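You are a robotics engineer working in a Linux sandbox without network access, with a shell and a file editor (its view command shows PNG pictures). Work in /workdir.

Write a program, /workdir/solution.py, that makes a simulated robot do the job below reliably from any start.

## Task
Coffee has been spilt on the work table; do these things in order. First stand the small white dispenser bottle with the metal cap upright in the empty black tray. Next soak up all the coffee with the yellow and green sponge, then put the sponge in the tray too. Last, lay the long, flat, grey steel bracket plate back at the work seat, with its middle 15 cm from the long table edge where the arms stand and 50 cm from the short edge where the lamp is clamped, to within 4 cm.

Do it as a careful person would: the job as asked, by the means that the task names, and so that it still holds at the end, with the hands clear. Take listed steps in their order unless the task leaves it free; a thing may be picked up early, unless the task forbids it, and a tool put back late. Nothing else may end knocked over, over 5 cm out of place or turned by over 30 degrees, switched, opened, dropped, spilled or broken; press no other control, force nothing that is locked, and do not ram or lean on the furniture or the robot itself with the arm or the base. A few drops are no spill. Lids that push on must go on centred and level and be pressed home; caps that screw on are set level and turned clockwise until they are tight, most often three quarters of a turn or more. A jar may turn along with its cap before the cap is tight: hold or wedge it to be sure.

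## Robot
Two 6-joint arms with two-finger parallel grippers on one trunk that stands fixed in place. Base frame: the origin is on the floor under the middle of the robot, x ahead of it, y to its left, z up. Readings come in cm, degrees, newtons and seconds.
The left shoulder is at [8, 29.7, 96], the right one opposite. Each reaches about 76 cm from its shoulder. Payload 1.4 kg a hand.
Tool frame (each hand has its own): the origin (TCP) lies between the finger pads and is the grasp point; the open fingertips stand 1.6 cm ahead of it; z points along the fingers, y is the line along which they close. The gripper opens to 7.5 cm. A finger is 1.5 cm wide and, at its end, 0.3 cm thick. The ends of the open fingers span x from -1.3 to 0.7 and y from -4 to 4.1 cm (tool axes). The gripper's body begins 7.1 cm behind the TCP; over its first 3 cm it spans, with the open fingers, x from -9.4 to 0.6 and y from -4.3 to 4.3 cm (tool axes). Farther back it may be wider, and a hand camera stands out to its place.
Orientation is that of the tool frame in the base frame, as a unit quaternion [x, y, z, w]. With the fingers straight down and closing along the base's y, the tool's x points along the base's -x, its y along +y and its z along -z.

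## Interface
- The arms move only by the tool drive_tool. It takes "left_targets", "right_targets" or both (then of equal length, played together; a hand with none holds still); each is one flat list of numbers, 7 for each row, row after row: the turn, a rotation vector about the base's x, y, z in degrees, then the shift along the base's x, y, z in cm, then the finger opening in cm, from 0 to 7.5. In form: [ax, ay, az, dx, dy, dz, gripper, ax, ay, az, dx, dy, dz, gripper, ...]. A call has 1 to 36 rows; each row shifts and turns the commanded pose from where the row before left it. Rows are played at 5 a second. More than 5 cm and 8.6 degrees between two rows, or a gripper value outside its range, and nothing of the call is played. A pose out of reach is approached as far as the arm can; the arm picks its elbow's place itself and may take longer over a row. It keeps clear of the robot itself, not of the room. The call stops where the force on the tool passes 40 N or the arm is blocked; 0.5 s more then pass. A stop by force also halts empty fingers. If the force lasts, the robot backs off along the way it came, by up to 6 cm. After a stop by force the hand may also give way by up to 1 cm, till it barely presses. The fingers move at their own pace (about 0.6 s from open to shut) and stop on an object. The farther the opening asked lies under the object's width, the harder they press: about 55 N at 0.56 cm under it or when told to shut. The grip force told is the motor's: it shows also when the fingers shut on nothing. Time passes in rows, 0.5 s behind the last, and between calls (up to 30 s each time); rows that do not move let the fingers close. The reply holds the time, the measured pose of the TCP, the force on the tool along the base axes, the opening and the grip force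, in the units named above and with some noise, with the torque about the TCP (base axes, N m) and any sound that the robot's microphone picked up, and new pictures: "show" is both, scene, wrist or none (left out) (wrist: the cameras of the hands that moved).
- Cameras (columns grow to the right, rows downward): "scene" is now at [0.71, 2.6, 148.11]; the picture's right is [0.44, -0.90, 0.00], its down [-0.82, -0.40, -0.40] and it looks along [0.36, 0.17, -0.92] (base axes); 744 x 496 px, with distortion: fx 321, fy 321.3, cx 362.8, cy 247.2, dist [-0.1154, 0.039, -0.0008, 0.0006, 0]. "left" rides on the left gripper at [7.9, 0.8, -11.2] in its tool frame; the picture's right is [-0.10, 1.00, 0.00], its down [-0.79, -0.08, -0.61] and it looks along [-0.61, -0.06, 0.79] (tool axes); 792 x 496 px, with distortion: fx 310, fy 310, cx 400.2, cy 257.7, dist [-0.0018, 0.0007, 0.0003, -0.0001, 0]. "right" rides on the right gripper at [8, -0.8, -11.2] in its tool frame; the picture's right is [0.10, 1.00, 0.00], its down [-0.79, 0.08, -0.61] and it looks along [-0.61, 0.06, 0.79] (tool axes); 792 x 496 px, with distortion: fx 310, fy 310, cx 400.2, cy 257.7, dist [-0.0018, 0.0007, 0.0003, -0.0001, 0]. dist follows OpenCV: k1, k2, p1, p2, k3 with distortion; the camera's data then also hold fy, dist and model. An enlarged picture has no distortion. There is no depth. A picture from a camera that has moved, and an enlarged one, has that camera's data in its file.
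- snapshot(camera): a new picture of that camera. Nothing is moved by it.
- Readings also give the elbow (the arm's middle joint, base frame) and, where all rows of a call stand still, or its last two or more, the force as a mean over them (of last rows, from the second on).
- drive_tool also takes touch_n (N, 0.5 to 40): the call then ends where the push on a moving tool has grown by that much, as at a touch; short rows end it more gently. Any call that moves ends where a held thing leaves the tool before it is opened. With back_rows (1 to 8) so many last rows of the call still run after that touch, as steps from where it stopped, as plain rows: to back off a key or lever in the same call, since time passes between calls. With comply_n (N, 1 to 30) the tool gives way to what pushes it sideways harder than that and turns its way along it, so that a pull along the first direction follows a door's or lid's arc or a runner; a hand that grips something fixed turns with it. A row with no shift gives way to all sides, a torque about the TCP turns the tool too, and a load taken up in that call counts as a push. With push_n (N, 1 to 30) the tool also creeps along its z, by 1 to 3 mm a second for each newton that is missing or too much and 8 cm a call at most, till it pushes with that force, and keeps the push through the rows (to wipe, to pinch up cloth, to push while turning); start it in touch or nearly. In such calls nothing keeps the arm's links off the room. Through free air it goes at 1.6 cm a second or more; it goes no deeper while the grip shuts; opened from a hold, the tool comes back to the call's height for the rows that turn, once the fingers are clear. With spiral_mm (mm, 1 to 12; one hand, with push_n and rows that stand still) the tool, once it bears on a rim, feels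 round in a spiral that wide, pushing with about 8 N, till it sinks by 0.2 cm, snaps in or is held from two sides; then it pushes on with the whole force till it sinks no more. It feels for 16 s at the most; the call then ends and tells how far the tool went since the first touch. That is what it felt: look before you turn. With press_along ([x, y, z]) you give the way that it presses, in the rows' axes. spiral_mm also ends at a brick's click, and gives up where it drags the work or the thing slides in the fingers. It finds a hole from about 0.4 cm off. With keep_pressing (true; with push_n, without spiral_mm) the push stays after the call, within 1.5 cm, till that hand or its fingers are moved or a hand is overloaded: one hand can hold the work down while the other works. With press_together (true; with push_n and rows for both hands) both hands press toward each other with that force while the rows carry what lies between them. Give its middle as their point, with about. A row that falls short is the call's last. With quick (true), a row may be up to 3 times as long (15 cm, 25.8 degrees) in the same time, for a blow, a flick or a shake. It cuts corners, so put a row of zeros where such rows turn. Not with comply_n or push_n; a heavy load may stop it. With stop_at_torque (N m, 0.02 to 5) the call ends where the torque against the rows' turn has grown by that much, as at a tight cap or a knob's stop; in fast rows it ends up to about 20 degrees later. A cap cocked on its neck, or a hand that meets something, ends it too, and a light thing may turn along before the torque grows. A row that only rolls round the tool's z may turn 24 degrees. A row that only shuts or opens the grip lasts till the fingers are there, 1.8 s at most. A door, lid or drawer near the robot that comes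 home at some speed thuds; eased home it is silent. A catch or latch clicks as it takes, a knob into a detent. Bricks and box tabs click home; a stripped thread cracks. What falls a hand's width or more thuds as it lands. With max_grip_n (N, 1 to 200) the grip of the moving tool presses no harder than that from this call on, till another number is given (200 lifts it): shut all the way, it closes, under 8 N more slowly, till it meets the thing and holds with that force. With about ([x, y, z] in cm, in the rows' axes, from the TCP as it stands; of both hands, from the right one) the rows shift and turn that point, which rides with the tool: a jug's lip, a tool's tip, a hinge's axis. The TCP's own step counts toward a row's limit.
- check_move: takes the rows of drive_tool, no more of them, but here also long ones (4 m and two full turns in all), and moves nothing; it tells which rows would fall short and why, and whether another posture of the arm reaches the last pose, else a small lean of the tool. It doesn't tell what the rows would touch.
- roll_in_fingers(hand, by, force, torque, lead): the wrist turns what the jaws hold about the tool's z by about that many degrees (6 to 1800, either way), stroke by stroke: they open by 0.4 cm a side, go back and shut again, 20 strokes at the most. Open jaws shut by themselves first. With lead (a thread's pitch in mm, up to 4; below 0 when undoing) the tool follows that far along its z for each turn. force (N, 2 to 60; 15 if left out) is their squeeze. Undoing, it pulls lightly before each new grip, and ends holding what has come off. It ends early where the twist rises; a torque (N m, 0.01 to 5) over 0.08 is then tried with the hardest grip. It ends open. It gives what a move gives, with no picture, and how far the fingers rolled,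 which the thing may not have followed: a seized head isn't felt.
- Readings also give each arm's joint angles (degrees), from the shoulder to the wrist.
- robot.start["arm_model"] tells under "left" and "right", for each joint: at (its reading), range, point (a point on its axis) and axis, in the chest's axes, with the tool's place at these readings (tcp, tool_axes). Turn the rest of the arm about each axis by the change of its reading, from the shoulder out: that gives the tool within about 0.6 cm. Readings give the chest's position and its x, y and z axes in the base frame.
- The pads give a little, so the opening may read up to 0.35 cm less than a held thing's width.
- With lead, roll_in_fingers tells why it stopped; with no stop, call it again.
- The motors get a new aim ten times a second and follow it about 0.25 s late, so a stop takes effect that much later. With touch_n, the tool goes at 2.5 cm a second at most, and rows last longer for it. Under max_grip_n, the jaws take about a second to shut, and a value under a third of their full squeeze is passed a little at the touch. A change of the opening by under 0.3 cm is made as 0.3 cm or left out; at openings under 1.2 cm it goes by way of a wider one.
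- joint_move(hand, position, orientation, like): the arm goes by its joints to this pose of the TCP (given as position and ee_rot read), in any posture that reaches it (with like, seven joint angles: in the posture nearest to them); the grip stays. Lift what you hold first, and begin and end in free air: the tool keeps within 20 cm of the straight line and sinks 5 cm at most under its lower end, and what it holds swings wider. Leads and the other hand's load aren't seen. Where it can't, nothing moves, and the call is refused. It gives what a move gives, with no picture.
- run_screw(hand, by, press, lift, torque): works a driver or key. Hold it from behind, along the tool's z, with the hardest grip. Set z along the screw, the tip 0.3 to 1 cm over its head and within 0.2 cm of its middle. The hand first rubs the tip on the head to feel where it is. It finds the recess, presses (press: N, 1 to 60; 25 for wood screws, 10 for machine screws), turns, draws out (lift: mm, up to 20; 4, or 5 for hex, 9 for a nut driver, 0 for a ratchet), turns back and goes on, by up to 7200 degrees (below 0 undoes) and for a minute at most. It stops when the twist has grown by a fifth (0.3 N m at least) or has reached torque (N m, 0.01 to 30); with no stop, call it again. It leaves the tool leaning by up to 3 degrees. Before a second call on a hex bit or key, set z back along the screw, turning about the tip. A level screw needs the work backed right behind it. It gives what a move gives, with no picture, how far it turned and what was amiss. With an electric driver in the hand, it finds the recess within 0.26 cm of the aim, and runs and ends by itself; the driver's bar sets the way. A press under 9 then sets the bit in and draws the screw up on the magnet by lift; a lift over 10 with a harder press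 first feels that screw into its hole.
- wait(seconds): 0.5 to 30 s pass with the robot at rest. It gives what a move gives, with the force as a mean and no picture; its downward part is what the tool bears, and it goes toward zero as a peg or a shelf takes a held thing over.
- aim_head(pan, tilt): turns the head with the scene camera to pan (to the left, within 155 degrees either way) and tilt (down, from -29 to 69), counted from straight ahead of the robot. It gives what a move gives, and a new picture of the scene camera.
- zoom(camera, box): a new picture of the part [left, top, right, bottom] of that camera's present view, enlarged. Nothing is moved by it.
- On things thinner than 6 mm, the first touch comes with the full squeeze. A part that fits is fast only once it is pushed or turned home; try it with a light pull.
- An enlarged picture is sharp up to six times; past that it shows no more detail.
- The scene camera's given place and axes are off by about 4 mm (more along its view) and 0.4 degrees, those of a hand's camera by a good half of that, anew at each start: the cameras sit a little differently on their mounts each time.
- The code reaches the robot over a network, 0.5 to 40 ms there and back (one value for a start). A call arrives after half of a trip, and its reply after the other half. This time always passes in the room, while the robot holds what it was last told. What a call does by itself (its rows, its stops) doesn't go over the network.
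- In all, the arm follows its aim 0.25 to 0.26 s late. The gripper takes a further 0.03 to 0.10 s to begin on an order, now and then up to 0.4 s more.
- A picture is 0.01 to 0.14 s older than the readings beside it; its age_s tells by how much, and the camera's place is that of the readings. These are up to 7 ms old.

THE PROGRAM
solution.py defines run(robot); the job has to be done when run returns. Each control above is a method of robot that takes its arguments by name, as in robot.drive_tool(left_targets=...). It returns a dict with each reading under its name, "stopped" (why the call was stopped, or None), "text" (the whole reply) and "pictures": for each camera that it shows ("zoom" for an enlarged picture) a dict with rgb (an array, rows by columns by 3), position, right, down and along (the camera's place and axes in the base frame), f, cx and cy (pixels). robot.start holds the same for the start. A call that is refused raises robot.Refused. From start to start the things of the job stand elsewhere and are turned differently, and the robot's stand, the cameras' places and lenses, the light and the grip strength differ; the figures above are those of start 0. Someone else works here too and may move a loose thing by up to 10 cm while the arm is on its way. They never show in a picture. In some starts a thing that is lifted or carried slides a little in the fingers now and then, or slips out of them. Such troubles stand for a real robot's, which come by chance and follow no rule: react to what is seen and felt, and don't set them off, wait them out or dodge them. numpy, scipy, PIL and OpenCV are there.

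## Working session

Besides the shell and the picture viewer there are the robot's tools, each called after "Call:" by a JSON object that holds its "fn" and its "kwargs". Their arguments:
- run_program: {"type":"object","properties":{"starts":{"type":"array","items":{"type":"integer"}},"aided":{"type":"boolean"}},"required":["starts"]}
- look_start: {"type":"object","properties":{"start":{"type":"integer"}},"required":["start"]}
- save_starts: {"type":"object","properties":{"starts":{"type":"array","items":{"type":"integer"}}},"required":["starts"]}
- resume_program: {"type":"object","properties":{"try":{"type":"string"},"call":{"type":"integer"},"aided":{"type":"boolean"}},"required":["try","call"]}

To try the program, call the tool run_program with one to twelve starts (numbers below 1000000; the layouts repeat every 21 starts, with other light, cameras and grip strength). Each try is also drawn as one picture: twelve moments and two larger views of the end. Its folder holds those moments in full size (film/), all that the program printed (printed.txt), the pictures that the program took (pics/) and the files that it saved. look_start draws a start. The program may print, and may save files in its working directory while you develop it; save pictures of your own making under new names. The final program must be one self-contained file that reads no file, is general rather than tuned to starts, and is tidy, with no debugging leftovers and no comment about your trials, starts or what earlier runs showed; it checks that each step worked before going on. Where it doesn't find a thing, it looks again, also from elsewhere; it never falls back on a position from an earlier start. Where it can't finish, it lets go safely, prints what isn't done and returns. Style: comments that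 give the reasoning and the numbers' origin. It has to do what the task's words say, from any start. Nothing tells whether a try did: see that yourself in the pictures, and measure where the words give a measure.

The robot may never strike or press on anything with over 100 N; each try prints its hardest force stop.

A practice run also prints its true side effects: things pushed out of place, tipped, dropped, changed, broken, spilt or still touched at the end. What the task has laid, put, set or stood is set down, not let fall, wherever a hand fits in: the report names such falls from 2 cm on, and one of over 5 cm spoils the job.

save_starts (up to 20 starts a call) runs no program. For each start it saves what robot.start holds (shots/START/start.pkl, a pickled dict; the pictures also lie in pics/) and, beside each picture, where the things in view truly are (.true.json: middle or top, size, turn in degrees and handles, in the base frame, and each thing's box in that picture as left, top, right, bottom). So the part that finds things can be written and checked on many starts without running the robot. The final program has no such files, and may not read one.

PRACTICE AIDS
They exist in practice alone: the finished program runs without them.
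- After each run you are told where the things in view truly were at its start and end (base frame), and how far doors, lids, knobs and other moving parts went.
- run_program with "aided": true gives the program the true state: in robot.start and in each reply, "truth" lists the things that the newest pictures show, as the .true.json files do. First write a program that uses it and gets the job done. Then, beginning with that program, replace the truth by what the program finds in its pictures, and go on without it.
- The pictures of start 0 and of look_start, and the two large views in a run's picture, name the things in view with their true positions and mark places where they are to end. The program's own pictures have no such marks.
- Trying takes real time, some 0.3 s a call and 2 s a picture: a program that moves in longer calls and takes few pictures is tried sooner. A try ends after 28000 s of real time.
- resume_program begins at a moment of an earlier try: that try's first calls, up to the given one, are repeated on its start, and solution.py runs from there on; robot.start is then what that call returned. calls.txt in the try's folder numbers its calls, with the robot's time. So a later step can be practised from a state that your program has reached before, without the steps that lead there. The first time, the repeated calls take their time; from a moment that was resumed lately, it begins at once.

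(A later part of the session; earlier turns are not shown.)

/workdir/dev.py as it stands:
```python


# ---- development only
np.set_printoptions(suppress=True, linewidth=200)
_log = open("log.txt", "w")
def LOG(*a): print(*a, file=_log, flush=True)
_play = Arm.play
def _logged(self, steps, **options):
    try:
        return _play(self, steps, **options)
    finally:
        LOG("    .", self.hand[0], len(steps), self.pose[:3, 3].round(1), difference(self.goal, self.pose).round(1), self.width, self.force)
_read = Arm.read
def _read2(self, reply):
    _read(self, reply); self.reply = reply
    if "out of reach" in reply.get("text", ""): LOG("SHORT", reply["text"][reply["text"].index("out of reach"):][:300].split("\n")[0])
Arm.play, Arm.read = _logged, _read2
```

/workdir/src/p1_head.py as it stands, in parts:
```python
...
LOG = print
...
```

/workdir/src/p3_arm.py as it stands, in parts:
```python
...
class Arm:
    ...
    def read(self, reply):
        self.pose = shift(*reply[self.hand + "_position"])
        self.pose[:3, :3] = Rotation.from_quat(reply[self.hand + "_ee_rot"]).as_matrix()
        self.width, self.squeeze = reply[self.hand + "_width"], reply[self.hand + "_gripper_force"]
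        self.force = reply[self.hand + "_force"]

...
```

```bash
cd /workdir && cat > build.sh <<'EOF'
#!/bin/sh
# no argument: the final file (LOG lines stripped); with arguments: dev build
cd /workdir; cat src/p1_head.py src/p2_vision.py src/p3_arm.py src/p4_plan.py src/p5_task.py > solution.py
if [ -n "$1" ]; then cat "$@" >> solution.py; else sed -i '/^ *LOG[( ]/d' solution.py; fi
python3 -c "import ast;ast.parse(open('solution.py').read())"; wc -l solution.py
EOF
./build.sh; awk 'length>110{print FILENAME": "FNR": "length}' solution.py | wc -l;  awk 'length>110{print FNR": "$0}' solution.py; python3 -m pyflakes solution.py 2>&1 | head; ./build.sh dev.py
```

```text
1412 solution.py
16
211:         gx, gy = (cv2.Sobel(self.colour, cv2.CV_32F, *order, scale=1 / 8 / self.cell) for order in ((0, 1), (1, 0)))
435:         uv = project(pic, apply(tool, grid(np.linspace(-0.7, 0.1, 9), side * opening / 2 + offsets, [FINGERTIP])))
502:         """A disc at the cap's height, with the body's outline under it. The metal may glare, so no colour is asked."""
647:               (np.linalg.norm((middles - BASES[hand])[:, :16, :2], axis=-1) - radii[:16]).min(1) - FOOT_RADIUS]
740:         """Goes straight from pose to pose, by pace cm a row at most. Sag and friction leave it up to 2.5 cm off."""
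790:         """Opens or shuts. A stop leaves the hand slack, so it may go on; the outcome shows in the readings."""
820:             yield shift(z=max(5, tilt / 10)) @ pointing(yaw + skew, tilt), abs(tilt - 15) / 30 + abs(skew) / 12
963:                     and self.way(hand, shift(z=LIFT) @ thing @ grip, shift(z=LIFT) @ place @ grip, name, grip)):
1023:         strokes = [line(shift(5 * np.cos(way), 5 * np.sin(way)) @ end, end, 4) for way in np.radians(range(0, 360, 20))]
1047:         self.bias = None                       # what the hand's readings add to a place that the scene camera gives
1182:             if apart(arm.pose, pose @ grip) > 1.8:          # the pads would be on the bottle's rounded corners
1294:             for pose in (pose for a, b in zip(leg, leg[1:]) for pose in line(a, b, int(length(a, b) / 2.2) + 2)[1:]):
1311:                     if not behind_arm(view.pic, self.arm.hand, shift(z=LIFT) @ pose @ self.grip)[rows, cols].any()
1314:         spots = spots[gaps_to(self.table.obstacles("sponge"), spots) > 0.3]          # the bracket has a tan label
1352:                 way = self.table.dab(hand, self.grip, spots[near], pad, yaw_of(self.arm.goal @ inverse(self.grip)))
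1358:         if area > (1.5 if self.regripped else 0):          # cm²; a drop out of reach shall not hold up the rest
python3.13: No module named pyflakes
1448 solution.py
```

Call:
{"fn": "run_program", "kwargs": {"starts": [168,169,171,173,175,177,178,179,180,182,186,188]}}

```text
start 168: the program ran to its end; ended at 422 s after 405 calls; force stops 0; side effects: none; picture: runs/022_start168/film.png
truly, at the start (base frame, cm): alcohol dispenser middle [48.8, -15.7, 79.6], turned 11.0 degrees; parts tray top [54.4, 10.7, 75.4], turned -8.0 degrees; sponge middle [49.4, 39.6, 76.6]; steel bracket middle [38.4, -9.6, 75.1], turned -165.0 degrees; stained table front top [30.0, 17.0, 75.0], turned -90.0 degrees; lamp switch middle [47.5, -23.6, 78.2], turned to 12.0 degrees (shut -12.0, open 12.0); black parts tray middle [54.4, 10.7, 76.1], turned -8.0 degrees; pliers middle [34.9, 47.8, 75.8], turned -178.0 degrees; keyboard flat lead middle [36.7, 59.6, 77.7], turned to -0.1 degrees (shut -25.0, open 150.0)
truly, at the end (base frame, cm): alcohol dispenser middle [48.2, 7.4, 80.0], turned 40.0 degrees; parts tray top [54.4, 10.7, 75.4], turned -8.0 degrees; sponge middle [55.4, 11.1, 77.0]; steel bracket middle [34.4, 19.2, 75.1], turned -169.0 degrees; stained table front top [30.0, 17.0, 75.0], turned -90.0 degrees; keyboard flat lead middle [36.7, 59.6, 77.7], turned to -0.1 degrees (shut -25.0, open 150.0); keyboard flat lead end middle [42.0, 61.4, 78.3], turned to -0.0 degrees (shut -25.0, open 150.0); big flat screwdriver middle [36.3, 76.0, 77.0], turned 65.0 degrees; pliers middle [34.9, 47.8, 75.8], turned -178.0 degrees; laptop top case middle [37.1, 74.0, 75.6], turned -90.0 degrees; new laptop keyboard middle [40.2, 74.3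, 75.6], turned -90.0 degrees; steel pry tool middle [50.4, 70.6, 75.4], turned -92.0 degrees; silicone repair mat middle [45.7, 73.3, 75.4], turned -90.0 degrees; tweezers arm middle [57.1, 65.4, 76.1], turned to -0.0 degrees (shut 0.0, open 3.0); steel tweezers middle [57.0, 64.9, 75.6], turned -94.0 degrees; black plastic strip middle [52.2, 76.8, 75.7], turned -106.0 degrees
truly, parts that move: lamp switch turns from -12 (shut) to 12 (open) degrees: 12 at the start, 12 to 12 on the way, 12 at the end; keyboard flat lead turns from -25 (shut) to 150 (open) degrees: -0.1 at the start, -0.1 to -0.1 on the way, -0.1 at the end; keyboard flat lead end turns from -25 (shut) to 150 (open) degrees: -0 at the start, -0 to -0 on the way, -0 at the end; tweezers arm turns from 0 (shut) to 3 (open) degrees: -0 at the start, -0 to -0 on the way, -0 at the end; kitchen scale tare button slides from 0 (shut) to 2 (open) mm: -0 at the start, -0 to -0 on the way, -0 at the end
Beginning the step again: the bottle is no longer where it was
Beginning the step again: the bottle is no longer where it was
Beginning the step again: the bottle is no longer where it was
The job is done.

start 169: the program ran to its end; ended at 375 s after 355 calls; force stops 0; side effects: none; picture: runs/022_start169/film.png
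truly, at the start (base frame, cm): alcohol dispenser middle [50.0, -9.2, 79.6], turned 43.0 degrees; parts tray top [51.0, 15.8, 75.4], turned 100.0 degrees; sponge middle [56.6, 38.0, 76.6]; steel bracket middle [30.9, -11.2, 75.1], turned 73.0 degrees; stained table front top [30.0, 12.0, 75.0], turned -90.0 degrees; lamp switch middle [47.5, -28.6, 78.2], turned to 12.0 degrees (shut -12.0, open 12.0); black parts tray middle [51.0, 15.8, 76.1], turned 100.0 degrees; pliers middle [34.9, 42.8, 75.8], turned -178.0 degrees; keyboard flat lead middle [36.7, 54.6, 77.7], turned to -0.1 degrees (shut -25.0, open 150.0); keyboard flat lead end middle [42.0, 56.4, 78.3], turned to -0.0 degrees (shut -25.0, open 150.0); insulating tape middle [70.0, 26.8, 75.9], turned -90.0 degrees
truly, at the end (base frame, cm): alcohol dispenser middle [52.1, 10.0, 80.0], turned 13.0 degrees; parts tray top [51.0, 15.8, 75.4], turned 100.0 degrees; sponge middle [50.2, 20.4, 77.0]; steel bracket middle [34.5, 14.9, 75.1], turned 30.0 degrees; stained table front top [30.0, 12.0, 75.0], turned -90.0 degrees; keyboard flat lead middle [36.7, 54.6, 77.7], turned to -0.1 degrees (shut -25.0, open 150.0); big flat screwdriver middle [36.3, 71.0, 77.0], turned 65.0 degrees; keyboard flat lead end middle [42.0, 56.4, 78.3], turned to -0.0 degrees (shut -25.0, open 150.0); laptop top case middle [37.1, 69.0, 75.6], turned -90.0 degrees; new laptop keyboard middle [40.2, 69.3, 75.6], turned -90.0 degrees; silicone repair mat middle [45.7, 68.3, 75.4], turned -90.0 degrees; steel pry tool middle [50.4, 65.6, 75.4], turned -92.0 degrees; pliers middle [34.9, 42.8, 75.8], turned -178.0 degrees; black plastic strip middle [52.2, 71.8, 75.7], turned -106.0 degrees; tweezers arm middle [57.0, 60.4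, 76.1], turned to -0.0 degrees (shut 0.0, open 3.0); steel tweezers middle [57.0, 59.9, 75.6], turned -94.0 degrees
truly, parts that move: lamp switch turns from -12 (shut) to 12 (open) degrees: 12 at the start, 12 to 12 on the way, 12 at the end; keyboard flat lead turns from -25 (shut) to 150 (open) degrees: -0.1 at the start, -0.1 to -0.1 on the way, -0.1 at the end; keyboard flat lead end turns from -25 (shut) to 150 (open) degrees: -0 at the start, -0 to -0 on the way, -0 at the end; tweezers arm turns from 0 (shut) to 3 (open) degrees: -0 at the start, -0 to -0 on the way, -0 at the end; kitchen scale tare button slides from 0 (shut) to 2 (open) mm: -0 at the start, -0 to -0 on the way, -0 at the end
The job is done.

start 171: the program ran to its end; ended at 380 s after 354 calls; force stops 0; side effects: none; picture: runs/022_start171/film.png
truly, at the start (base frame, cm): alcohol dispenser middle [36.6, -26.4, 79.6], turned -77.0 degrees; parts tray top [50.0, 2.2, 75.4], turned -90.0 degrees; sponge middle [44.0, 28.2, 76.6]; steel bracket middle [29.9, -7.2, 75.1], turned 62.0 degrees; stained table front top [25.0, 17.0, 75.0], turned -90.0 degrees; pliers middle [29.9, 47.8, 75.8], turned -178.0 degrees; lamp switch middle [42.5, -23.6, 78.2], turned to 12.0 degrees (shut -12.0, open 12.0); black parts tray middle [50.0, 2.2, 76.1], turned -90.0 degrees; insulating tape middle [65.0, 15.2, 75.9], turned -90.0 degrees; keyboard flat lead middle [31.7, 59.6, 77.7], turned to -0.1 degrees (shut -25.0, open 150.0); keyboard flat lead end middle [37.0, 61.4, 78.3], turned to -0.0 degrees (shut -25.0, open 150.0); torch middle [67.0, 3.2, 77.2], turned -90.0 degrees
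truly, at the end (base frame, cm): alcohol dispenser middle [46.8, -4.2, 80.0], turned -99.0 degrees; parts tray top [50.0, 2.2, 75.4], turned -90.0 degrees; sponge middle [49.2, 6.2, 77.0]; steel bracket middle [29.8, 20.0, 75.1], turned 48.0 degrees; stained table front top [25.0, 17.0, 75.0], turned -90.0 degrees; keyboard flat lead end middle [37.0, 61.4, 78.3], turned to -0.0 degrees (shut -25.0, open 150.0); keyboard flat lead middle [31.7, 59.6, 77.7], turned to -0.1 degrees (shut -25.0, open 150.0); big flat screwdriver middle [31.3, 76.0, 77.0], turned 65.0 degrees; pliers middle [29.9, 47.8, 75.8], turned -178.0 degrees; new laptop keyboard middle [35.2, 74.3, 75.6], turned -90.0 degrees; laptop top case middle [32.1, 74.0, 75.6], turned -90.0 degrees; steel pry tool middle [45.4, 70.6, 75.4], turned -92.0 degrees; silicone repair mat middle [40.7, 73.3, 75.4], turned -90.0 degrees; tweezers arm middle [52.1, 65.4, 76.1], turned to -0.0 degrees (shut 0.0, open 3.0); steel tweezers middle [52.0, 64.9, 75.6], turned -94.0 degrees; black plastic strip middle [47.2, 76.8, 75.7], turned -106.0 degrees
truly, parts that move: lamp switch turns from -12 (shut) to 12 (open) degrees: 12 at the start, 12 to 12 on the way, 12 at the end; keyboard flat lead turns from -25 (shut) to 150 (open) degrees: -0.1 at the start, -0.1 to -0.1 on the way, -0.1 at the end; keyboard flat lead end turns from -25 (shut) to 150 (open) degrees: -0 at the start, -0 to -0 on the way, -0 at the end; tweezers arm turns from 0 (shut) to 3 (open) degrees: -0 at the start, -0 to -0 on the way, -0 at the end
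The job is done.

start 173: the program ran to its end; ended at 445 s after 405 calls; force stops 0; side effects: none; picture: runs/022_start173/film.png
truly, at the start (base frame, cm): alcohol dispenser middle [54.7, -24.9, 79.6], turned -117.0 degrees; parts tray top [44.3, -3.4, 75.4], turned -159.0 degrees; sponge middle [54.0, 23.7, 76.6]; steel bracket middle [27.4, -22.0, 75.1], turned -89.0 degrees; stained table front top [25.0, 12.0, 75.0], turned -90.0 degrees; lamp switch middle [42.5, -28.6, 78.2], turned to 12.0 degrees (shut -12.0, open 12.0); pliers middle [29.9, 42.8, 75.8], turned -178.0 degrees; black parts tray middle [44.3, -3.4, 76.1], turned -159.0 degrees; insulating tape middle [65.0, 12.2, 75.9], turned -90.0 degrees; keyboard flat lead middle [31.7, 54.6, 77.7], turned to -0.1 degrees (shut -25.0, open 150.0); keyboard flat lead end middle [37.0, 56.4, 78.3], turned to -0.0 degrees (shut -25.0, open 150.0); torch middle [67.0, 0.2, 77.2], turned -90.0 degrees
truly, at the end (base frame, cm): alcohol dispenser middle [49.1, -2.2, 80.0], turned -70.0 degrees; parts tray top [44.3, -3.4, 75.4], turned -159.0 degrees; sponge middle [38.8, -4.5, 77.0]; steel bracket middle [28.4, 15.5, 75.1], turned -80.0 degrees; stained table front top [25.0, 12.0, 75.0], turned -90.0 degrees; keyboard flat lead end middle [37.0, 56.4, 78.3], turned to -0.0 degrees (shut -25.0, open 150.0); keyboard flat lead middle [31.7, 54.6, 77.7], turned to -0.1 degrees (shut -25.0, open 150.0); big flat screwdriver middle [31.3, 71.0, 77.0], turned 65.0 degrees; new laptop keyboard middle [35.2, 69.3, 75.6], turned -90.0 degrees; laptop top case middle [32.1, 69.0, 75.6], turned -90.0 degrees; steel pry tool middle [45.4, 65.6, 75.4], turned -92.0 degrees; silicone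 repair mat middle [40.7, 68.3, 75.4], turned -90.0 degrees; plastic chip middle [49.5, 66.6, 75.3], turned -82.0 degrees; black plastic strip middle [47.2, 71.8, 75.7], turned -106.0 degrees; tweezers arm middle [52.0, 60.4, 76.1], turned to -0.0 degrees (shut 0.0, open 3.0); pliers middle [29.9, 42.8, 75.8], turned -178.0 degrees
truly, parts that move: lamp switch turns from -12 (shut) to 12 (open) degrees: 12 at the start, 12 to 12 on the way, 12 at the end; keyboard flat lead turns from -25 (shut) to 150 (open) degrees: -0.1 at the start, -0.1 to -0.1 on the way, -0.1 at the end; keyboard flat lead end turns from -25 (shut) to 150 (open) degrees: -0 at the start, -0 to -0 on the way, -0 at the end; tweezers arm turns from 0 (shut) to 3 (open) degrees: -0 at the start, -0 to -0 on the way, -0 at the end
Beginning the step again: the bracket is no longer where it was
The job is done.

start 175: the program ran to its end; ended at 404 s after 389 calls; force stops 0; side effects: none; picture: runs/022_start175/film.png
truly, at the start (base frame, cm): alcohol dispenser middle [46.9, -26.9, 79.6], turned 6.0 degrees; parts tray top [53.7, -4.5, 75.4], turned 97.0 degrees; sponge middle [38.8, 18.5, 76.6]; steel bracket middle [36.5, -6.0, 75.1], turned -148.0 degrees; stained table front top [25.0, 7.0, 75.0], turned -90.0 degrees; lamp switch middle [42.5, -33.6, 78.2], turned to 12.0 degrees (shut -12.0, open 12.0); pliers middle [29.9, 37.8, 75.8], turned -178.0 degrees; black parts tray middle [53.7, -4.5, 76.1], turned 97.0 degrees; keyboard flat lead middle [31.7, 49.6, 77.7], turned to -0.1 degrees (shut -25.0, open 150.0); insulating tape middle [69.2, 12.0, 75.9], turned -90.0 degrees; keyboard flat lead end middle [37.0, 51.4, 78.3], turned to -0.0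 degrees (shut -25.0, open 150.0); small screwdriver middle [56.1, 50.5, 76.7], turned 84.0 degrees; torch middle [71.2, 0.0, 77.2], turned -90.0 degrees
truly, at the end (base frame, cm): alcohol dispenser middle [52.8, -11.2, 80.0], turned 99.0 degrees; parts tray top [53.7, -4.5, 75.4], turned 97.0 degrees; sponge middle [53.7, 0.1, 77.0]; steel bracket middle [29.7, 9.5, 75.1], turned -129.0 degrees; stained table front top [25.0, 7.0, 75.0], turned -90.0 degrees; keyboard flat lead end middle [37.0, 51.4, 78.3], turned to -0.0 degrees (shut -25.0, open 150.0); big flat screwdriver middle [31.3, 66.0, 77.0], turned 65.0 degrees; keyboard flat lead middle [31.7, 49.6, 77.7], turned to -0.1 degrees (shut -25.0, open 150.0); new laptop keyboard middle [35.2, 64.3, 75.6], turned -90.0 degrees; laptop top case middle [32.1, 64.0, 75.6], turned -90.0 degrees; silicone repair mat middle [40.7, 63.3, 75.4], turned -90.0 degrees; steel pry tool middle [45.4, 60.6, 75.4], turned -92.0 degrees; black plastic strip middle [47.2, 66.8, 75.7], turned -106.0 degrees; plastic chip middle [49.5, 61.6, 75.3], turned -82.0 degrees; tweezers arm middle [52.0, 55.4, 76.1], turned to -0.0 degrees (shut 0.0, open 3.0); steel tweezers middle [52.0, 54.9, 75.6], turned -94.0 degrees
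truly, parts that move: lamp switch turns from -12 (shut) to 12 (open) degrees: 12 at the start, 12 to 12 on the way, 12 at the end; keyboard flat lead turns from -25 (shut) to 150 (open) degrees: -0.1 at the start, -0.1 to -0.1 on the way, -0.1 at the end; keyboard flat lead end turns from -25 (shut) to 150 (open) degrees: -0 at the start, -0 to -0 on the way, -0 at the end; tweezers arm turns from 0 (shut) to 3 (open) degrees: -0 at the start, -0 to -0 on the way, -0 at the end; kitchen scale tare button slides from 0 (shut) to 2 (open) mm: -0 at the start, -0 to -0 on the way, -0 at the end
The job is done.

start 177: the program ran to its end; ended at 345 s after 328 calls; force stops 0; side effects: none; picture: runs/022_start177/film.png
truly, at the start (base frame, cm): alcohol dispenser middle [43.4, -15.9, 79.6], turned -83.0 degrees; parts tray top [58.8, 6.5, 75.4], turned 174.0 degrees; sponge middle [46.5, 26.5, 76.6]; steel bracket middle [28.0, -0.5, 75.1], turned -1.0 degrees; stained table front top [35.0, 12.0, 75.0], turned -90.0 degrees; pliers middle [39.9, 42.8, 75.8], turned -178.0 degrees; lamp switch middle [52.5, -28.6, 78.2], turned to 12.0 degrees (shut -12.0, open 12.0); black parts tray middle [58.8, 6.5, 76.1], turned 174.0 degrees; keyboard flat lead middle [41.7, 54.6, 77.7], turned to -0.1 degrees (shut -25.0, open 150.0); keyboard flat lead end middle [47.0, 56.4, 78.3], turned to -0.0 degrees (shut -25.0, open 150.0)
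truly, at the end (base frame, cm): alcohol dispenser middle [63.8, 8.4, 80.0], turned -5.0 degrees; parts tray top [58.7, 6.5, 75.4], turned 174.0 degrees; sponge middle [54.1, 7.2, 77.0]; steel bracket middle [39.2, 14.9, 75.1], turned -13.0 degrees; stained table front top [35.0, 12.0, 75.0], turned -90.0 degrees; keyboard flat lead middle [41.7, 54.6, 77.7], turned to -0.1 degrees (shut -25.0, open 150.0); big flat screwdriver middle [41.3, 71.0, 77.0], turned 65.0 degrees; keyboard flat lead end middle [47.0, 56.4, 78.3], turned to -0.0 degrees (shut -25.0, open 150.0); laptop top case middle [42.1, 69.0, 75.6], turned -90.0 degrees; new laptop keyboard middle [45.2, 69.3, 75.6], turned -90.0 degrees; pliers middle [39.9, 42.8, 75.8], turned -178.0 degrees; silicone repair mat middle [50.7, 68.3, 75.4], turned -90.0 degrees; steel pry tool middle [55.4, 65.6, 75.4], turned -92.0 degrees; black plastic strip middle [57.2, 71.8, 75.7], turned -106.0 degrees; tweezers arm middle [62.0, 60.4, 76.1], turned to -0.0 degrees (shut 0.0, open 3.0); steel tweezers middle [62.0, 59.9, 75.6], turned -94.0 degrees
truly, parts that move: lamp switch turns from -12 (shut) to 12 (open) degrees: 12 at the start, 12 to 12 on the way, 12 at the end; keyboard flat lead turns from -25 (shut) to 150 (open) degrees: -0.1 at the start, -0.1 to -0.1 on the way, -0.1 at the end; keyboard flat lead end turns from -25 (shut) to 150 (open) degrees: -0 at the start, -0 to -0 on the way, -0 at the end; tweezers arm turns from 0 (shut) to 3 (open) degrees: -0 at the start, -0 to -0 on the way, -0 at the end; kitchen scale tare button slides from 0 (shut) to 2 (open) mm: -0 at the start, -0 to -0 on the way, -0 at the end
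The job is done.

start 178: the program ran to its end; ended at 465 s after 431 calls; force stops 0; side effects: none; picture: runs/022_start178/film.png
truly, at the start (base frame, cm): alcohol dispenser middle [49.3, -22.3, 79.6], turned -166.0 degrees; parts tray top [52.1, 12.0, 75.4], turned -106.0 degrees; sponge middle [48.4, 32.9, 76.6]; steel bracket middle [35.4, -15.2, 75.1], turned -137.0 degrees; stained table front top [30.0, 12.0, 75.0], turned -90.0 degrees; lamp switch middle [47.5, -28.6, 78.2], turned to 12.0 degrees (shut -12.0, open 12.0); black parts tray middle [52.1, 12.0, 76.1], turned -106.0 degrees; pliers middle [34.9, 42.8, 75.8], turned -178.0 degrees; keyboard flat lead middle [36.7, 54.6, 77.7], turned to -0.1 degrees (shut -25.0, open 150.0)
truly, at the end (base frame, cm): alcohol dispenser middle [48.9, 4.7, 80.0], turned -18.0 degrees; parts tray top [52.1, 12.0, 75.4], turned -106.0 degrees; sponge middle [54.4, 16.0, 77.0]; steel bracket middle [34.0, 14.6, 75.1], turned -151.0 degrees; stained table front top [30.0, 12.0, 75.0], turned -90.0 degrees; keyboard flat lead middle [36.7, 54.6, 77.7], turned to -0.1 degrees (shut -25.0, open 150.0); keyboard flat lead end middle [42.0, 56.4, 78.3], turned to -0.0 degrees (shut -25.0, open 150.0); big flat screwdriver middle [36.3, 71.0, 77.0], turned 65.0 degrees; laptop top case middle [37.1, 69.0, 75.6], turned -90.0 degrees; new laptop keyboard middle [40.2, 69.3, 75.6], turned -90.0 degrees; silicone repair mat middle [45.7, 68.3, 75.4], turned -90.0 degrees; steel pry tool middle [50.4, 65.6, 75.4], turned -92.0 degrees; pliers middle [34.9, 42.8, 75.8], turned -178.0 degrees; black plastic strip middle [52.2, 71.8, 75.7], turned -106.0 degrees; tweezers arm middle [57.0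, 60.4, 76.1], turned to -0.0 degrees (shut 0.0, open 3.0); steel tweezers middle [57.0, 59.9, 75.6], turned -94.0 degrees
truly, parts that move: lamp switch turns from -12 (shut) to 12 (open) degrees: 12 at the start, 12 to 12 on the way, 12 at the end; keyboard flat lead turns from -25 (shut) to 150 (open) degrees: -0.1 at the start, -0.1 to -0.1 on the way, -0.1 at the end; keyboard flat lead end turns from -25 (shut) to 150 (open) degrees: -0 at the start, -0 to -0 on the way, -0 at the end; tweezers arm turns from 0 (shut) to 3 (open) degrees: -0 at the start, -0 to -0 on the way, -0 at the end
Beginning the step again: the bottle is no longer where it was
Beginning the step again: the bracket is not in the fingers
The job is done.

start 179: the program ran to its end; ended at 176 s after 168 calls; force stops 0; side effects: alcohol tipped; picture: runs/022_start179/film.png
truly, at the start (base frame, cm): alcohol dispenser middle [62.9, -16.0, 79.6], turned -73.0 degrees; parts tray top [57.8, 12.1, 75.4], turned 76.0 degrees; sponge middle [62.0, 34.2, 76.6]; steel bracket middle [47.6, -7.9, 75.1], turned -74.0 degrees; stained table front top [35.0, 12.0, 75.0], turned -90.0 degrees; pliers middle [39.9, 42.8, 75.8], turned -178.0 degrees; black parts tray middle [57.8, 12.1, 76.1], turned 76.0 degrees; lamp switch middle [52.5, -28.6, 78.2], turned to 12.0 degrees (shut -12.0, open 12.0); keyboard flat lead middle [41.7, 54.6, 77.7], turned to -0.1 degrees (shut -25.0, open 150.0); keyboard flat lead end middle [47.0, 56.4, 78.3], turned to -0.0 degrees (shut -25.0, open 150.0)
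truly, at the end (base frame, cm): alcohol dispenser middle [53.7, -8.3, 78.0], turned -42.0 degrees; parts tray top [58.0, 13.6, 75.4], turned 78.0 degrees; sponge middle [62.0, 34.2, 76.6]; steel bracket middle [47.6, -7.9, 75.1], turned -74.0 degrees; stained table front top [35.0, 12.0, 75.0], turned -90.0 degrees; keyboard flat lead middle [41.7, 54.6, 77.7], turned to -0.1 degrees (shut -25.0, open 150.0); big flat screwdriver middle [41.3, 71.0, 77.0], turned 65.0 degrees; keyboard flat lead end middle [47.0, 56.4, 78.3], turned to -0.0 degrees (shut -25.0, open 150.0); laptop top case middle [42.1, 69.0, 75.6], turned -90.0 degrees; new laptop keyboard middle [45.2, 69.3, 75.6], turned -90.0 degrees; pliers middle [39.9, 42.8, 75.8], turned -178.0 degrees; silicone repair mat middle [50.7, 68.3, 75.4], turned -90.0 degrees; steel pry tool middle [55.4, 65.6, 75.4], turned -92.0 degrees; black plastic strip middle [57.2, 71.8, 75.7], turned -106.0 degrees; plastic chip middle [59.5, 66.6, 75.3], turned -82.0 degrees; tweezers arm middle [62.0, 60.4, 76.1], turned to -0.0 degrees (shut 0.0, open 3.0)
truly, parts that move: lamp switch turns from -12 (shut) to 12 (open) degrees: 12 at the start, 12 to 12 on the way, 12 at the end; keyboard flat lead turns from -25 (shut) to 150 (open) degrees: -0.1 at the start, -0.1 to -0.1 on the way, -0.1 at the end; keyboard flat lead end turns from -25 (shut) to 150 (open) degrees: -0 at the start, -0 to -0 on the way, -0 at the end; tweezers arm turns from 0 (shut) to 3 (open) degrees: -0 at the start, -0 to -0 on the way, -0 at the end
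Beginning the step again: the right hand has lost its hold
Beginning the step again: the bottle is no longer where it was
Beginning the step again: the bottle is no longer where it was
Beginning the step again: the bottle is no longer where it was
Stopped: not to be found: bottle. Not done: standing the bottle in the tray; soaking up the coffee; putting the sponge in the tray; laying the bracket at the work seat; checking that all has stayed in place.

start 180: the program ran to its end; ended at 368 s after 342 calls; force stops 0; side effects: none; picture: runs/022_start180/film.png
truly, at the start (base frame, cm): alcohol dispenser middle [56.9, -20.5, 79.6], turned -22.0 degrees; parts tray top [56.9, 4.2, 75.4], turned 88.0 degrees; sponge middle [43.2, 32.1, 76.6]; steel bracket middle [26.0, -12.4, 75.1], turned -95.0 degrees; stained table front top [30.0, 12.0, 75.0], turned -90.0 degrees; lamp switch middle [47.5, -28.6, 78.2], turned to 12.0 degrees (shut -12.0, open 12.0); pliers middle [34.9, 42.8, 75.8], turned -178.0 degrees; black parts tray middle [56.9, 4.2, 76.1], turned 88.0 degrees; keyboard flat lead middle [36.7, 54.6, 77.7], turned to -0.1 degrees (shut -25.0, open 150.0)
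truly, at the end (base frame, cm): alcohol dispenser middle [54.0, -3.9, 80.0], turned -3.0 degrees; parts tray top [56.9, 4.2, 75.4], turned 88.0 degrees; sponge middle [57.5, 8.9, 77.0]; steel bracket middle [34.5, 14.1, 75.1], turned -94.0 degrees; stained table front top [30.0, 12.0, 75.0], turned -90.0 degrees; keyboard flat lead middle [36.7, 54.6, 77.7], turned to -0.1 degrees (shut -25.0, open 150.0); keyboard flat lead end middle [42.0, 56.4, 78.3], turned to -0.0 degrees (shut -25.0, open 150.0); big flat screwdriver middle [36.3, 71.0, 77.0], turned 65.0 degrees; laptop top case middle [37.1, 69.0, 75.6], turned -90.0 degrees; new laptop keyboard middle [40.2, 69.3, 75.6], turned -90.0 degrees; pliers middle [34.9, 42.8, 75.8], turned -178.0 degrees; silicone repair mat middle [45.7, 68.3, 75.4], turned -90.0 degrees; steel pry tool middle [50.4, 65.6, 75.4], turned -92.0 degrees; black plastic strip middle [52.2, 71.8, 75.7], turned -106.0 degrees; tweezers arm middle [57.0, 60.4, 76.1], turned to -0.0 degrees (shut 0.0, open 3.0); steel tweezers middle [57.0, 59.9, 75.6], turned -94.0 degrees
truly, parts that move: lamp switch turns from -12 (shut) to 12 (open) degrees: 12 at the start, 12 to 12 on the way, 12 at the end; keyboard flat lead turns from -25 (shut) to 150 (open) degrees: -0.1 at the start, -0.1 to -0.1 on the way, -0.1 at the end; keyboard flat lead end turns from -25 (shut) to 150 (open) degrees: -0 at the start, -0 to -0 on the way, -0 at the end; tweezers arm turns from 0 (shut) to 3 (open) degrees: -0 at the start, -0 to -0 on the way, -0 at the end
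The job is done.

start 182: the program ran to its end; ended at 455 s after 437 calls; force stops 0; side effects: none; picture: runs/022_start182/film.png
truly, at the start (base frame, cm): alcohol dispenser middle [61.6, -21.3, 79.6], turned -95.0 degrees; parts tray top [61.8, 14.4, 75.4], turned -84.0 degrees; sponge middle [55.1, 38.1, 76.6]; steel bracket middle [29.7, -23.3, 75.1], turned 115.0 degrees; stained table front top [30.0, 12.0, 75.0], turned -90.0 degrees; lamp switch middle [47.5, -28.5, 78.2], turned to 12.0 degrees (shut -12.0, open 12.0); pliers middle [34.9, 42.8, 75.8], turned -178.0 degrees; black parts tray middle [61.8, 14.4, 76.1], turned -84.0 degrees
truly, at the end (base frame, cm): alcohol dispenser middle [59.6, 7.6, 80.0], turned -69.0 degrees; parts tray top [61.8, 14.4, 75.4], turned -84.0 degrees; sponge middle [61.4, 19.7, 77.0]; steel bracket middle [34.3, 14.5, 75.1], turned 118.0 degrees; stained table front top [30.0, 12.0, 75.0], turned -90.0 degrees; keyboard flat lead middle [36.7, 54.7, 77.7], turned to -0.1 degrees (shut -25.0, open 150.0); keyboard flat lead end middle [42.0, 56.5, 78.3], turned to -0.0 degrees (shut -25.0, open 150.0); big flat screwdriver middle [36.3, 71.0, 77.0], turned 65.0 degrees; laptop top case middle [37.1, 69.0, 75.6], turned -90.0 degrees; new laptop keyboard middle [40.2, 69.3, 75.6], turned -90.0 degrees; pliers middle [34.9, 42.8, 75.8], turned -178.0 degrees; silicone repair mat middle [45.7, 68.3, 75.4], turned -90.0 degrees; steel pry tool middle [50.4, 65.6, 75.4], turned -92.0 degrees; black plastic strip middle [52.2, 71.9, 75.7], turned -106.0 degrees; tweezers arm middle [57.0, 60.4, 76.1], turned to -0.0 degrees (shut 0.0, open 3.0); steel tweezers middle [57.0, 59.9, 75.6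], turned -94.0 degrees
truly, parts that move: lamp switch turns from -12 (shut) to 12 (open) degrees: 12 at the start, 12 to 12 on the way, 12 at the end; keyboard flat lead turns from -25 (shut) to 150 (open) degrees: -0.1 at the start, -0.1 to -0.1 on the way, -0.1 at the end; keyboard flat lead end turns from -25 (shut) to 150 (open) degrees: -0 at the start, -0 to -0 on the way, -0 at the end; tweezers arm turns from 0 (shut) to 3 (open) degrees: -0 at the start, -0 to -0 on the way, -0 at the end
Beginning the step again: the bracket is no longer where it was
The job is done.

start 186: the program ran to its end; ended at 398 s after 368 calls; force stops 0; side effects: none; picture: runs/022_start186/film.png
truly, at the start (base frame, cm): alcohol dispenser middle [39.0, -1.0, 79.6], turned 175.0 degrees; parts tray top [51.7, 15.1, 75.4], turned -168.0 degrees; sponge middle [49.4, 36.7, 76.6]; steel bracket middle [25.4, 1.0, 75.1], turned -132.0 degrees; stained table front top [30.0, 17.0, 75.0], turned -90.0 degrees; pliers middle [34.9, 47.8, 75.8], turned -178.0 degrees; keyboard flat lead middle [36.7, 59.7, 77.7], turned to -0.1 degrees (shut -25.0, open 150.0); black parts tray middle [51.7, 15.1, 76.1], turned -168.0 degrees; lamp switch middle [47.5, -23.5, 78.2], turned to 12.0 degrees (shut -12.0, open 12.0); keyboard flat lead end middle [42.0, 61.5, 78.3], turned to -0.0 degrees (shut -25.0, open 150.0); insulating tape middle [70.0, 31.2, 75.9], turned -90.0 degrees; small screwdriver middle [61.1, 60.5, 76.7], turned 84.0 degrees; tweezers arm middle [57.0, 65.4, 76.1], turned to -0.0 degrees (shut 0.0, open 3.0); steel tweezers middle [57.0, 64.9, 75.6], turned -94.0 degrees; torch middle [72.0, 19.2, 77.2], turned -90.0 degrees; steel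 pry tool middle [50.4, 70.6, 75.4], turned -92.0 degrees
truly, at the end (base frame, cm): alcohol dispenser middle [56.4, 19.2, 80.0], turned -162.0 degrees; parts tray top [51.7, 15.1, 75.4], turned -168.0 degrees; sponge middle [47.3, 13.5, 77.0]; steel bracket middle [32.6, 20.2, 75.1], turned 160.0 degrees; stained table front top [30.0, 17.0, 75.0], turned -90.0 degrees; keyboard flat lead middle [36.7, 59.7, 77.7], turned to -0.1 degrees (shut -25.0, open 150.0); keyboard flat lead end middle [42.0, 61.5, 78.3], turned to -0.0 degrees (shut -25.0, open 150.0); big flat screwdriver middle [36.3, 76.0, 77.0], turned 65.0 degrees; pliers middle [34.9, 47.8, 75.8], turned -178.0 degrees; laptop top case middle [37.1, 74.0, 75.6], turned -90.0 degrees; new laptop keyboard middle [40.2, 74.3, 75.6], turned -90.0 degrees; steel pry tool middle [50.4, 70.6, 75.4], turned -92.0 degrees; silicone repair mat middle [45.7, 73.3, 75.4], turned -90.0 degrees; tweezers arm middle [57.0, 65.4, 76.1], turned to -0.0 degrees (shut 0.0, open 3.0); steel tweezers middle [57.0, 64.9, 75.6], turned -94.0 degrees; plastic chip middle [54.4, 71.6, 75.3], turned -82.0 degrees
truly, parts that move: keyboard flat lead turns from -25 (shut) to 150 (open) degrees: -0.1 at the start, -0.1 to -0.1 on the way, -0.1 at the end; lamp switch turns from -12 (shut) to 12 (open) degrees: 12 at the start, 12 to 12 on the way, 12 at the end; keyboard flat lead end turns from -25 (shut) to 150 (open) degrees: -0 at the start, -0 to -0 on the way, -0 at the end; tweezers arm turns from 0 (shut) to 3 (open) degrees: -0 at the start, -0 to -0 on the way, -0 at the end; kitchen scale tare button slides from 0 (shut) to 2 (open) mm: -0 at the start, -0 to -0 on the way, -0 at the end
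The job is done.

start 188: the program ran to its end; ended at 434 s after 417 calls; force stops 0; side effects: none; picture: runs/022_start188/film.png
truly, at the start (base frame, cm): alcohol dispenser middle [66.3, -8.3, 79.6], turned -18.0 degrees; parts tray top [61.1, 13.9, 75.4], turned 1.0 degrees; sponge middle [39.7, 33.5, 76.6]; steel bracket middle [35.3, -12.6, 75.1], turned 128.0 degrees; stained table front top [35.0, 17.0, 75.0], turned -90.0 degrees; lamp switch middle [52.5, -23.6, 78.2], turned to 12.0 degrees (shut -12.0, open 12.0); black parts tray middle [61.1, 13.9, 76.1], turned 1.0 degrees; pliers middle [39.9, 47.8, 75.8], turned -178.0 degrees
truly, at the end (base frame, cm): alcohol dispenser middle [65.7, 14.5, 80.0], turned -14.0 degrees; parts tray top [61.1, 13.9, 75.4], turned 1.0 degrees; sponge middle [56.4, 14.1, 77.0]; steel bracket middle [39.2, 19.7, 75.1], turned 167.0 degrees; stained table front top [35.0, 17.0, 75.0], turned -90.0 degrees; keyboard flat lead middle [41.7, 59.6, 77.7], turned to -0.1 degrees (shut -25.0, open 150.0); keyboard flat lead end middle [47.0, 61.4, 78.3], turned to -0.0 degrees (shut -25.0, open 150.0); big flat screwdriver middle [41.3, 76.0, 77.0], turned 65.0 degrees; pliers middle [39.9, 47.8, 75.8], turned -178.0 degrees; laptop top case middle [42.1, 74.0, 75.6], turned -90.0 degrees; new laptop keyboard middle [45.2, 74.3, 75.6], turned -90.0 degrees; silicone repair mat middle [50.7, 73.3, 75.4], turned -90.0 degrees; steel pry tool middle [55.4, 70.6, 75.4], turned -92.0 degrees; tweezers arm middle [62.1, 65.4, 76.1], turned to -0.0 degrees (shut 0.0, open 3.0); black plastic strip middle [57.2, 76.8, 75.7], turned -106.0 degrees; steel tweezers middle [62.0, 64.9, 75.6], turned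 -94.0 degrees
truly, parts that move: lamp switch turns from -12 (shut) to 12 (open) degrees: 12 at the start, 12 to 12 on the way, 12 at the end; keyboard flat lead end turns from -25 (shut) to 150 (open) degrees: -0 at the start, -0 to -0 on the way, -0 at the end; keyboard flat lead turns from -25 (shut) to 150 (open) degrees: -0.1 at the start, -0.1 to -0.1 on the way, -0.1 at the end; tweezers arm turns from 0 (shut) to 3 (open) degrees: -0 at the start, -0 to -0 on the way, -0 at the end; kitchen scale tare button slides from 0 (shut) to 2 (open) mm: -0 at the start, -0 to -0 on the way, -0 at the end
Beginning the step again: the bottle is no longer where it was
Beginning the step again: the right hand has lost its hold
The job is done.
```

```bash
cd /workdir; grep -n "" runs/022_start179/log.txt | sed -n '/take bottle/,$p' | grep -v "fit \|^[0-9]*:found \(tray\|sponge\|bracket\)" | cut -c1-130 | head -150
```

```text
20:take bottle right 45
21:    . r 4 [ 26.3 -39.   95. ] [ 0.   0.1  0.3 -0.2  0.1  0. ] 7.49 [-5.4, 1.6, -3.2]
22:    . r 1 [ 26.3 -39.   95. ] [ 0.   0.1  0.3 -0.2  0.1  0. ] 7.49 [-3.3, 0.4, -1.2]
23:    . r 13 [ 56.2 -18.9  86.5] [ 0.   0.4 -0.7 -0.3 -0.3  0.2] 7.49 [-7.8, -2.1, 0.2]
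24:    . r 1 [ 56.3 -18.9  86.6] [ 0.   0.4 -0.7 -0.2 -0.3  0.2] 7.49 [-4.3, -1.2, 0.1]
26:  sight 0.08 [ 1.3  0.4 -1.5  0.3  1.   0.3]
27:  off 9.0 1.01
28:    . r 4 [ 58.6 -17.2  84.9] [-0.2  0.2  0.3 -0.3 -0.2  0.3] 7.49 [-7.3, -3.1, 1.2]
29:    . r 1 [ 59.  -17.   84.6] [-0.2  0.1  0.3  0.1  0.   0. ] 7.49 [-6.1, -2.2, 0.4]
31:  sight 0.07 [-0.4  0.2 -1.9 -0.  -0.  -0. ]
32:  off 6.0 0.0
33:    . r 2 [ 60.  -16.6  83.8] [ 0.2 -0.1 -0.2  0.2  0.   0.2] 7.49 [1.8, 1.0, 0.2]
34:    . r 1 [ 60.2 -16.6  83.8] [ 0.4 -0.6 -0.2  0.3  0.1  0.2] 7.49 [2.2, -0.3, 1.5]
35:    . r 1 [ 59.9 -16.6  83.6] [ 0.  -0.2 -0.   0.1  0.1  0.1] 7.49 [3.7, 0.9, 0.9]
37:  sight 0.07 [ 0.2  0.1 -0.8 -0.  -0.   0. ]
38:  off 4.6 -0.06
39:    . r 5 [ 62.6 -15.9  80.2] [-0.3  0.2  0.3 -0.3 -0.1 -0.2] 7.49 [-8.7, -2.9, 2.2]
40:    . r 1 [ 63.1 -15.7  80.5] [-0.1 -0.1 -0.   0.2  0.1  0.1] 7.49 [-6.1, -1.8, 0.9]
41:    . r 1 [ 63.1 -15.7  80.5] [-0.2 -0.3  0.1  0.2  0.1  0.1] 7.49 [0.6, -1.0, 0.7]
42:    . r 1 [ 62.8 -15.8  80. ] [ 0.2  0.3 -0.  -0.1 -0.  -0.4] 7.49 [-2.5, -0.9, 0.4]
43:    . r 1 [ 62.7 -15.8  80. ] [ 0.1  0.5 -0.  -0.2 -0.  -0.3] 7.49 [5.0, 0.8, -1.3]
44:    . r 1 [ 62.7 -15.8  80. ] [ 0.1  0.5 -0.  -0.2  0.  -0.3] 7.49 [-3.6, -1.5, -0.5]
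45:    . r 1 [ 62.9 -15.8  80.2] [ 0.1  0.1 -0.1  0.   0.  -0.1] 7.49 [-3.4, -0.4, -1.1]
47:  sight 0.07 [-0.3 -0.5  1.1  0.2 -0.1  0.1]
48:  off 0.0 -0.1
49:  at [-0.43 -0.61  1.13  0.17 -0.07  0.25]
50:    . r 3 [ 63.  -15.8  80.3] [ 0.  -0.  -0.1  0.1  0.  -0.1] 5.62 [-0.6, -0.3, -0.5]
51:  bias [0.3 0.6]
52:    . r 6 [ 62.  -16.   82.2] [-0.7  2.9 -0.1 -0.9 -0.2 -2.2] 5.62 [0.4, 0.4, -4.4]
53:    . r 4 [ 62.9 -15.9  84.3] [-0.3  0.7 -0.2 -0.  -0.1 -0.2] 5.62 [-0.9, -0.9, -3.6]
55:  sight None [ 0.6 -0.7 -0.6 -0.1 -0.  -0. ]
56:carry bottle [54.4  6.1 75.4] 31
57:    . r 3 [ 61.9 -12.7  84.9] [-0.3  0.1  0.   0.2 -0.1  0.3] 5.62 [2.5, -0.6, -2.5]
58:    . r 3 [60.8 -9.7 84.8] [-0.1 -0.1  0.1  0.3 -0.2  0.2] 5.62 [5.4, 1.7, -2.8]
59:    . r 3 [59.5 -6.6 84.8] [-0.2 -0.1  0.2  0.2 -0.2  0.2] 5.62 [2.9, 1.4, -3.7]
60:    . r 3 [59.2 -3.4 86.3] [0. 0. 0. 0. 0. 0.] 2.21 [3.8, 1.1, -0.5]
61:UPSET the right hand has lost its hold
62:    . r 3 [59.3 -3.4 86.4] [-0.1 -0.2 -0.1  0.1 -0.   0.1] 0.0 [6.9, 2.5, -0.6]
63:    . r 10 [53.5 -5.9 92.2] [ 0.1  0.1  0.3  0.3  0.1 -0.3] 0.0 [5.0, 1.5, -0.9]
64:    . r 1 [53.5 -5.9 92.2] [-0.1  0.1  0.1  0.3  0.  -0.3] 7.49 [2.9, 1.4, -0.4]
65:    . r 15 [ 26.4 -38.8  95. ] [ 0.4  0.1 -0.3 -0.1  0.2  0. ] 7.49 [-2.8, 1.7, -1.7]
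66:    . r 4 [ 19.6 -46.   95. ] [ 0.2  0.1 -0.2  0.1  0.  -0. ] 7.49 [0.7, 0.1, 0.1]
84:    . l 16 [ 46.4  19.1 112.1] [-1.  -0.2  0.2 -0.2 -0.1  0.1] 7.49 [-6.7, 3.5, -5.5]
86:found bottle [67.2 24.5 74.2] 83
87:    . l 16 [34.6 60.5 95.4] [ 0.4 -1.1 -0.4 -0.  -0.2  0.4] 7.49 [-7.4, -7.9, -3.6]
88:take bottle left 45
89:    . l 15 [60.6 25.5 86.8] [-0.4 -0.5  0.3 -0.3  0.1  0.4] 7.49 [-0.3, -0.2, 1.0]
90:    . l 1 [60.6 25.4 86.8] [-0.4 -0.5  0.3 -0.3  0.1  0.4] 7.49 [-3.6, -0.2, 0.6]
92:  sight -0.13 False
93:UPSET the bottle is no longer where it was
94:    . l 15 [34.7 60.6 95.5] [ 0.5 -1.1  0.2  0.1 -0.2  0.5] 7.49 [-7.3, -8.1, -3.7]
112:    . l 16 [ 46.3  19.1 112.1] [-0.9 -0.1  0.2 -0.2 -0.1  0.1] 7.49 [-4.3, 1.9, -4.7]
114:found bottle [67.2 24.8 74.1] 3
115:    . l 16 [34.7 60.5 95.4] [ 0.8 -1.2 -0.2  0.  -0.2  0.4] 7.49 [-2.7, -3.5, -0.7]
116:take bottle left 45
117:    . l 16 [60.5 24.4 86.9] [-0.6 -0.6  0.3 -0.4  0.   0.5] 7.49 [-7.9, 0.7, 0.6]
118:    . l 1 [60.5 24.4 86.8] [-0.6 -0.6  0.2 -0.4 -0.   0.4] 7.49 [-5.5, 0.7, 0.9]
119:    . l 1 [61.1 24.4 86.4] [-0.2 -0.3 -0.3  0.2 -0.   0.1] 7.49 [-7.0, 1.2, 0.1]
121:  sight -0.11 False
122:UPSET the bottle is no longer where it was
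123:    . l 16 [35.1 60.5 95.1] [ 0.6 -0.5 -0.1  0.4 -0.2  0.1] 7.49 [-7.4, -8.3, -3.8]
142:    . l 16 [ 46.7  19.1 111.6] [ 0.1 -0.1  0.   0.1  0.  -0.4] 7.49 [-7.4, 2.0, -6.8]
144:found bottle [67.3 24.8 74.1] 6
145:    . l 16 [35.1 60.7 95.1] [ 0.7 -0.3 -0.7  0.5 -0.1  0.1] 7.49 [-6.0, -5.8, -3.1]
146:take bottle left 45
147:    . l 16 [61.2 23.2 86.2] [ 0.3  0.2 -0.1  0.   0.2 -0.1] 7.49 [-10.7, 2.9, 0.6]
148:    . l 1 [61.2 23.2 86.2] [ 0.3  0.1 -0.1  0.1  0.1 -0.1] 7.49 [-5.4, 1.4, 0.9]
150:  sight -0.11 False
151:UPSET the bottle is no longer where it was
152:    . l 16 [35.  60.6 95. ] [ 0.8 -0.4 -0.1  0.4 -0.1 -0. ] 7.49 [-3.4, -4.2, -1.3]
170:    . l 16 [ 46.7  19.2 111.6] [ 0.1  0.   0.1  0.2  0.1 -0.4] 7.49 [-5.3, 1.4, -6.0]
172:    . l 16 [34.9 60.6 95. ] [ 0.8 -0.4 -0.7  0.3 -0.1 -0.1] 7.49 [-0.9, -1.4, 0.6]
173:    . r 4 [ 26.2 -38.9  95. ] [ 0.3  0.1 -0.1 -0.3  0.1  0. ] 7.49 [-1.2, 0.2, -0.5]
174:    . r 1 [ 26.2 -38.9  95. ] [ 0.4  0.1 -0.1 -0.3  0.2  0. ] 7.49 [-2.5, -0.2, -1.2]
175:    . r 14 [ 40.2  -6.3 111.9] [-0.2  0.5 -0.5 -0.2 -0.4 -0.1] 7.49 [-5.3, -3.1, -6.2]
179:    . r 1 [ 40.2  -6.3 111.9] [-0.2  0.5 -0.6 -0.2 -0.4 -0.1] 7.49 [-2.9, -1.9, -3.7]
180:    . r 14 [ 26.6 -39.   95.2] [ 0.1 -0.7 -0.1  0.1  0.1  0.2] 7.49 [-1.2, 2.0, -0.9]
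181:    . r 4 [ 19.7 -46.   94.9] [ 0.3  0.  -0.2  0.2  0.1 -0.1] 7.49 [1.8, 0.1, 0.5]
```

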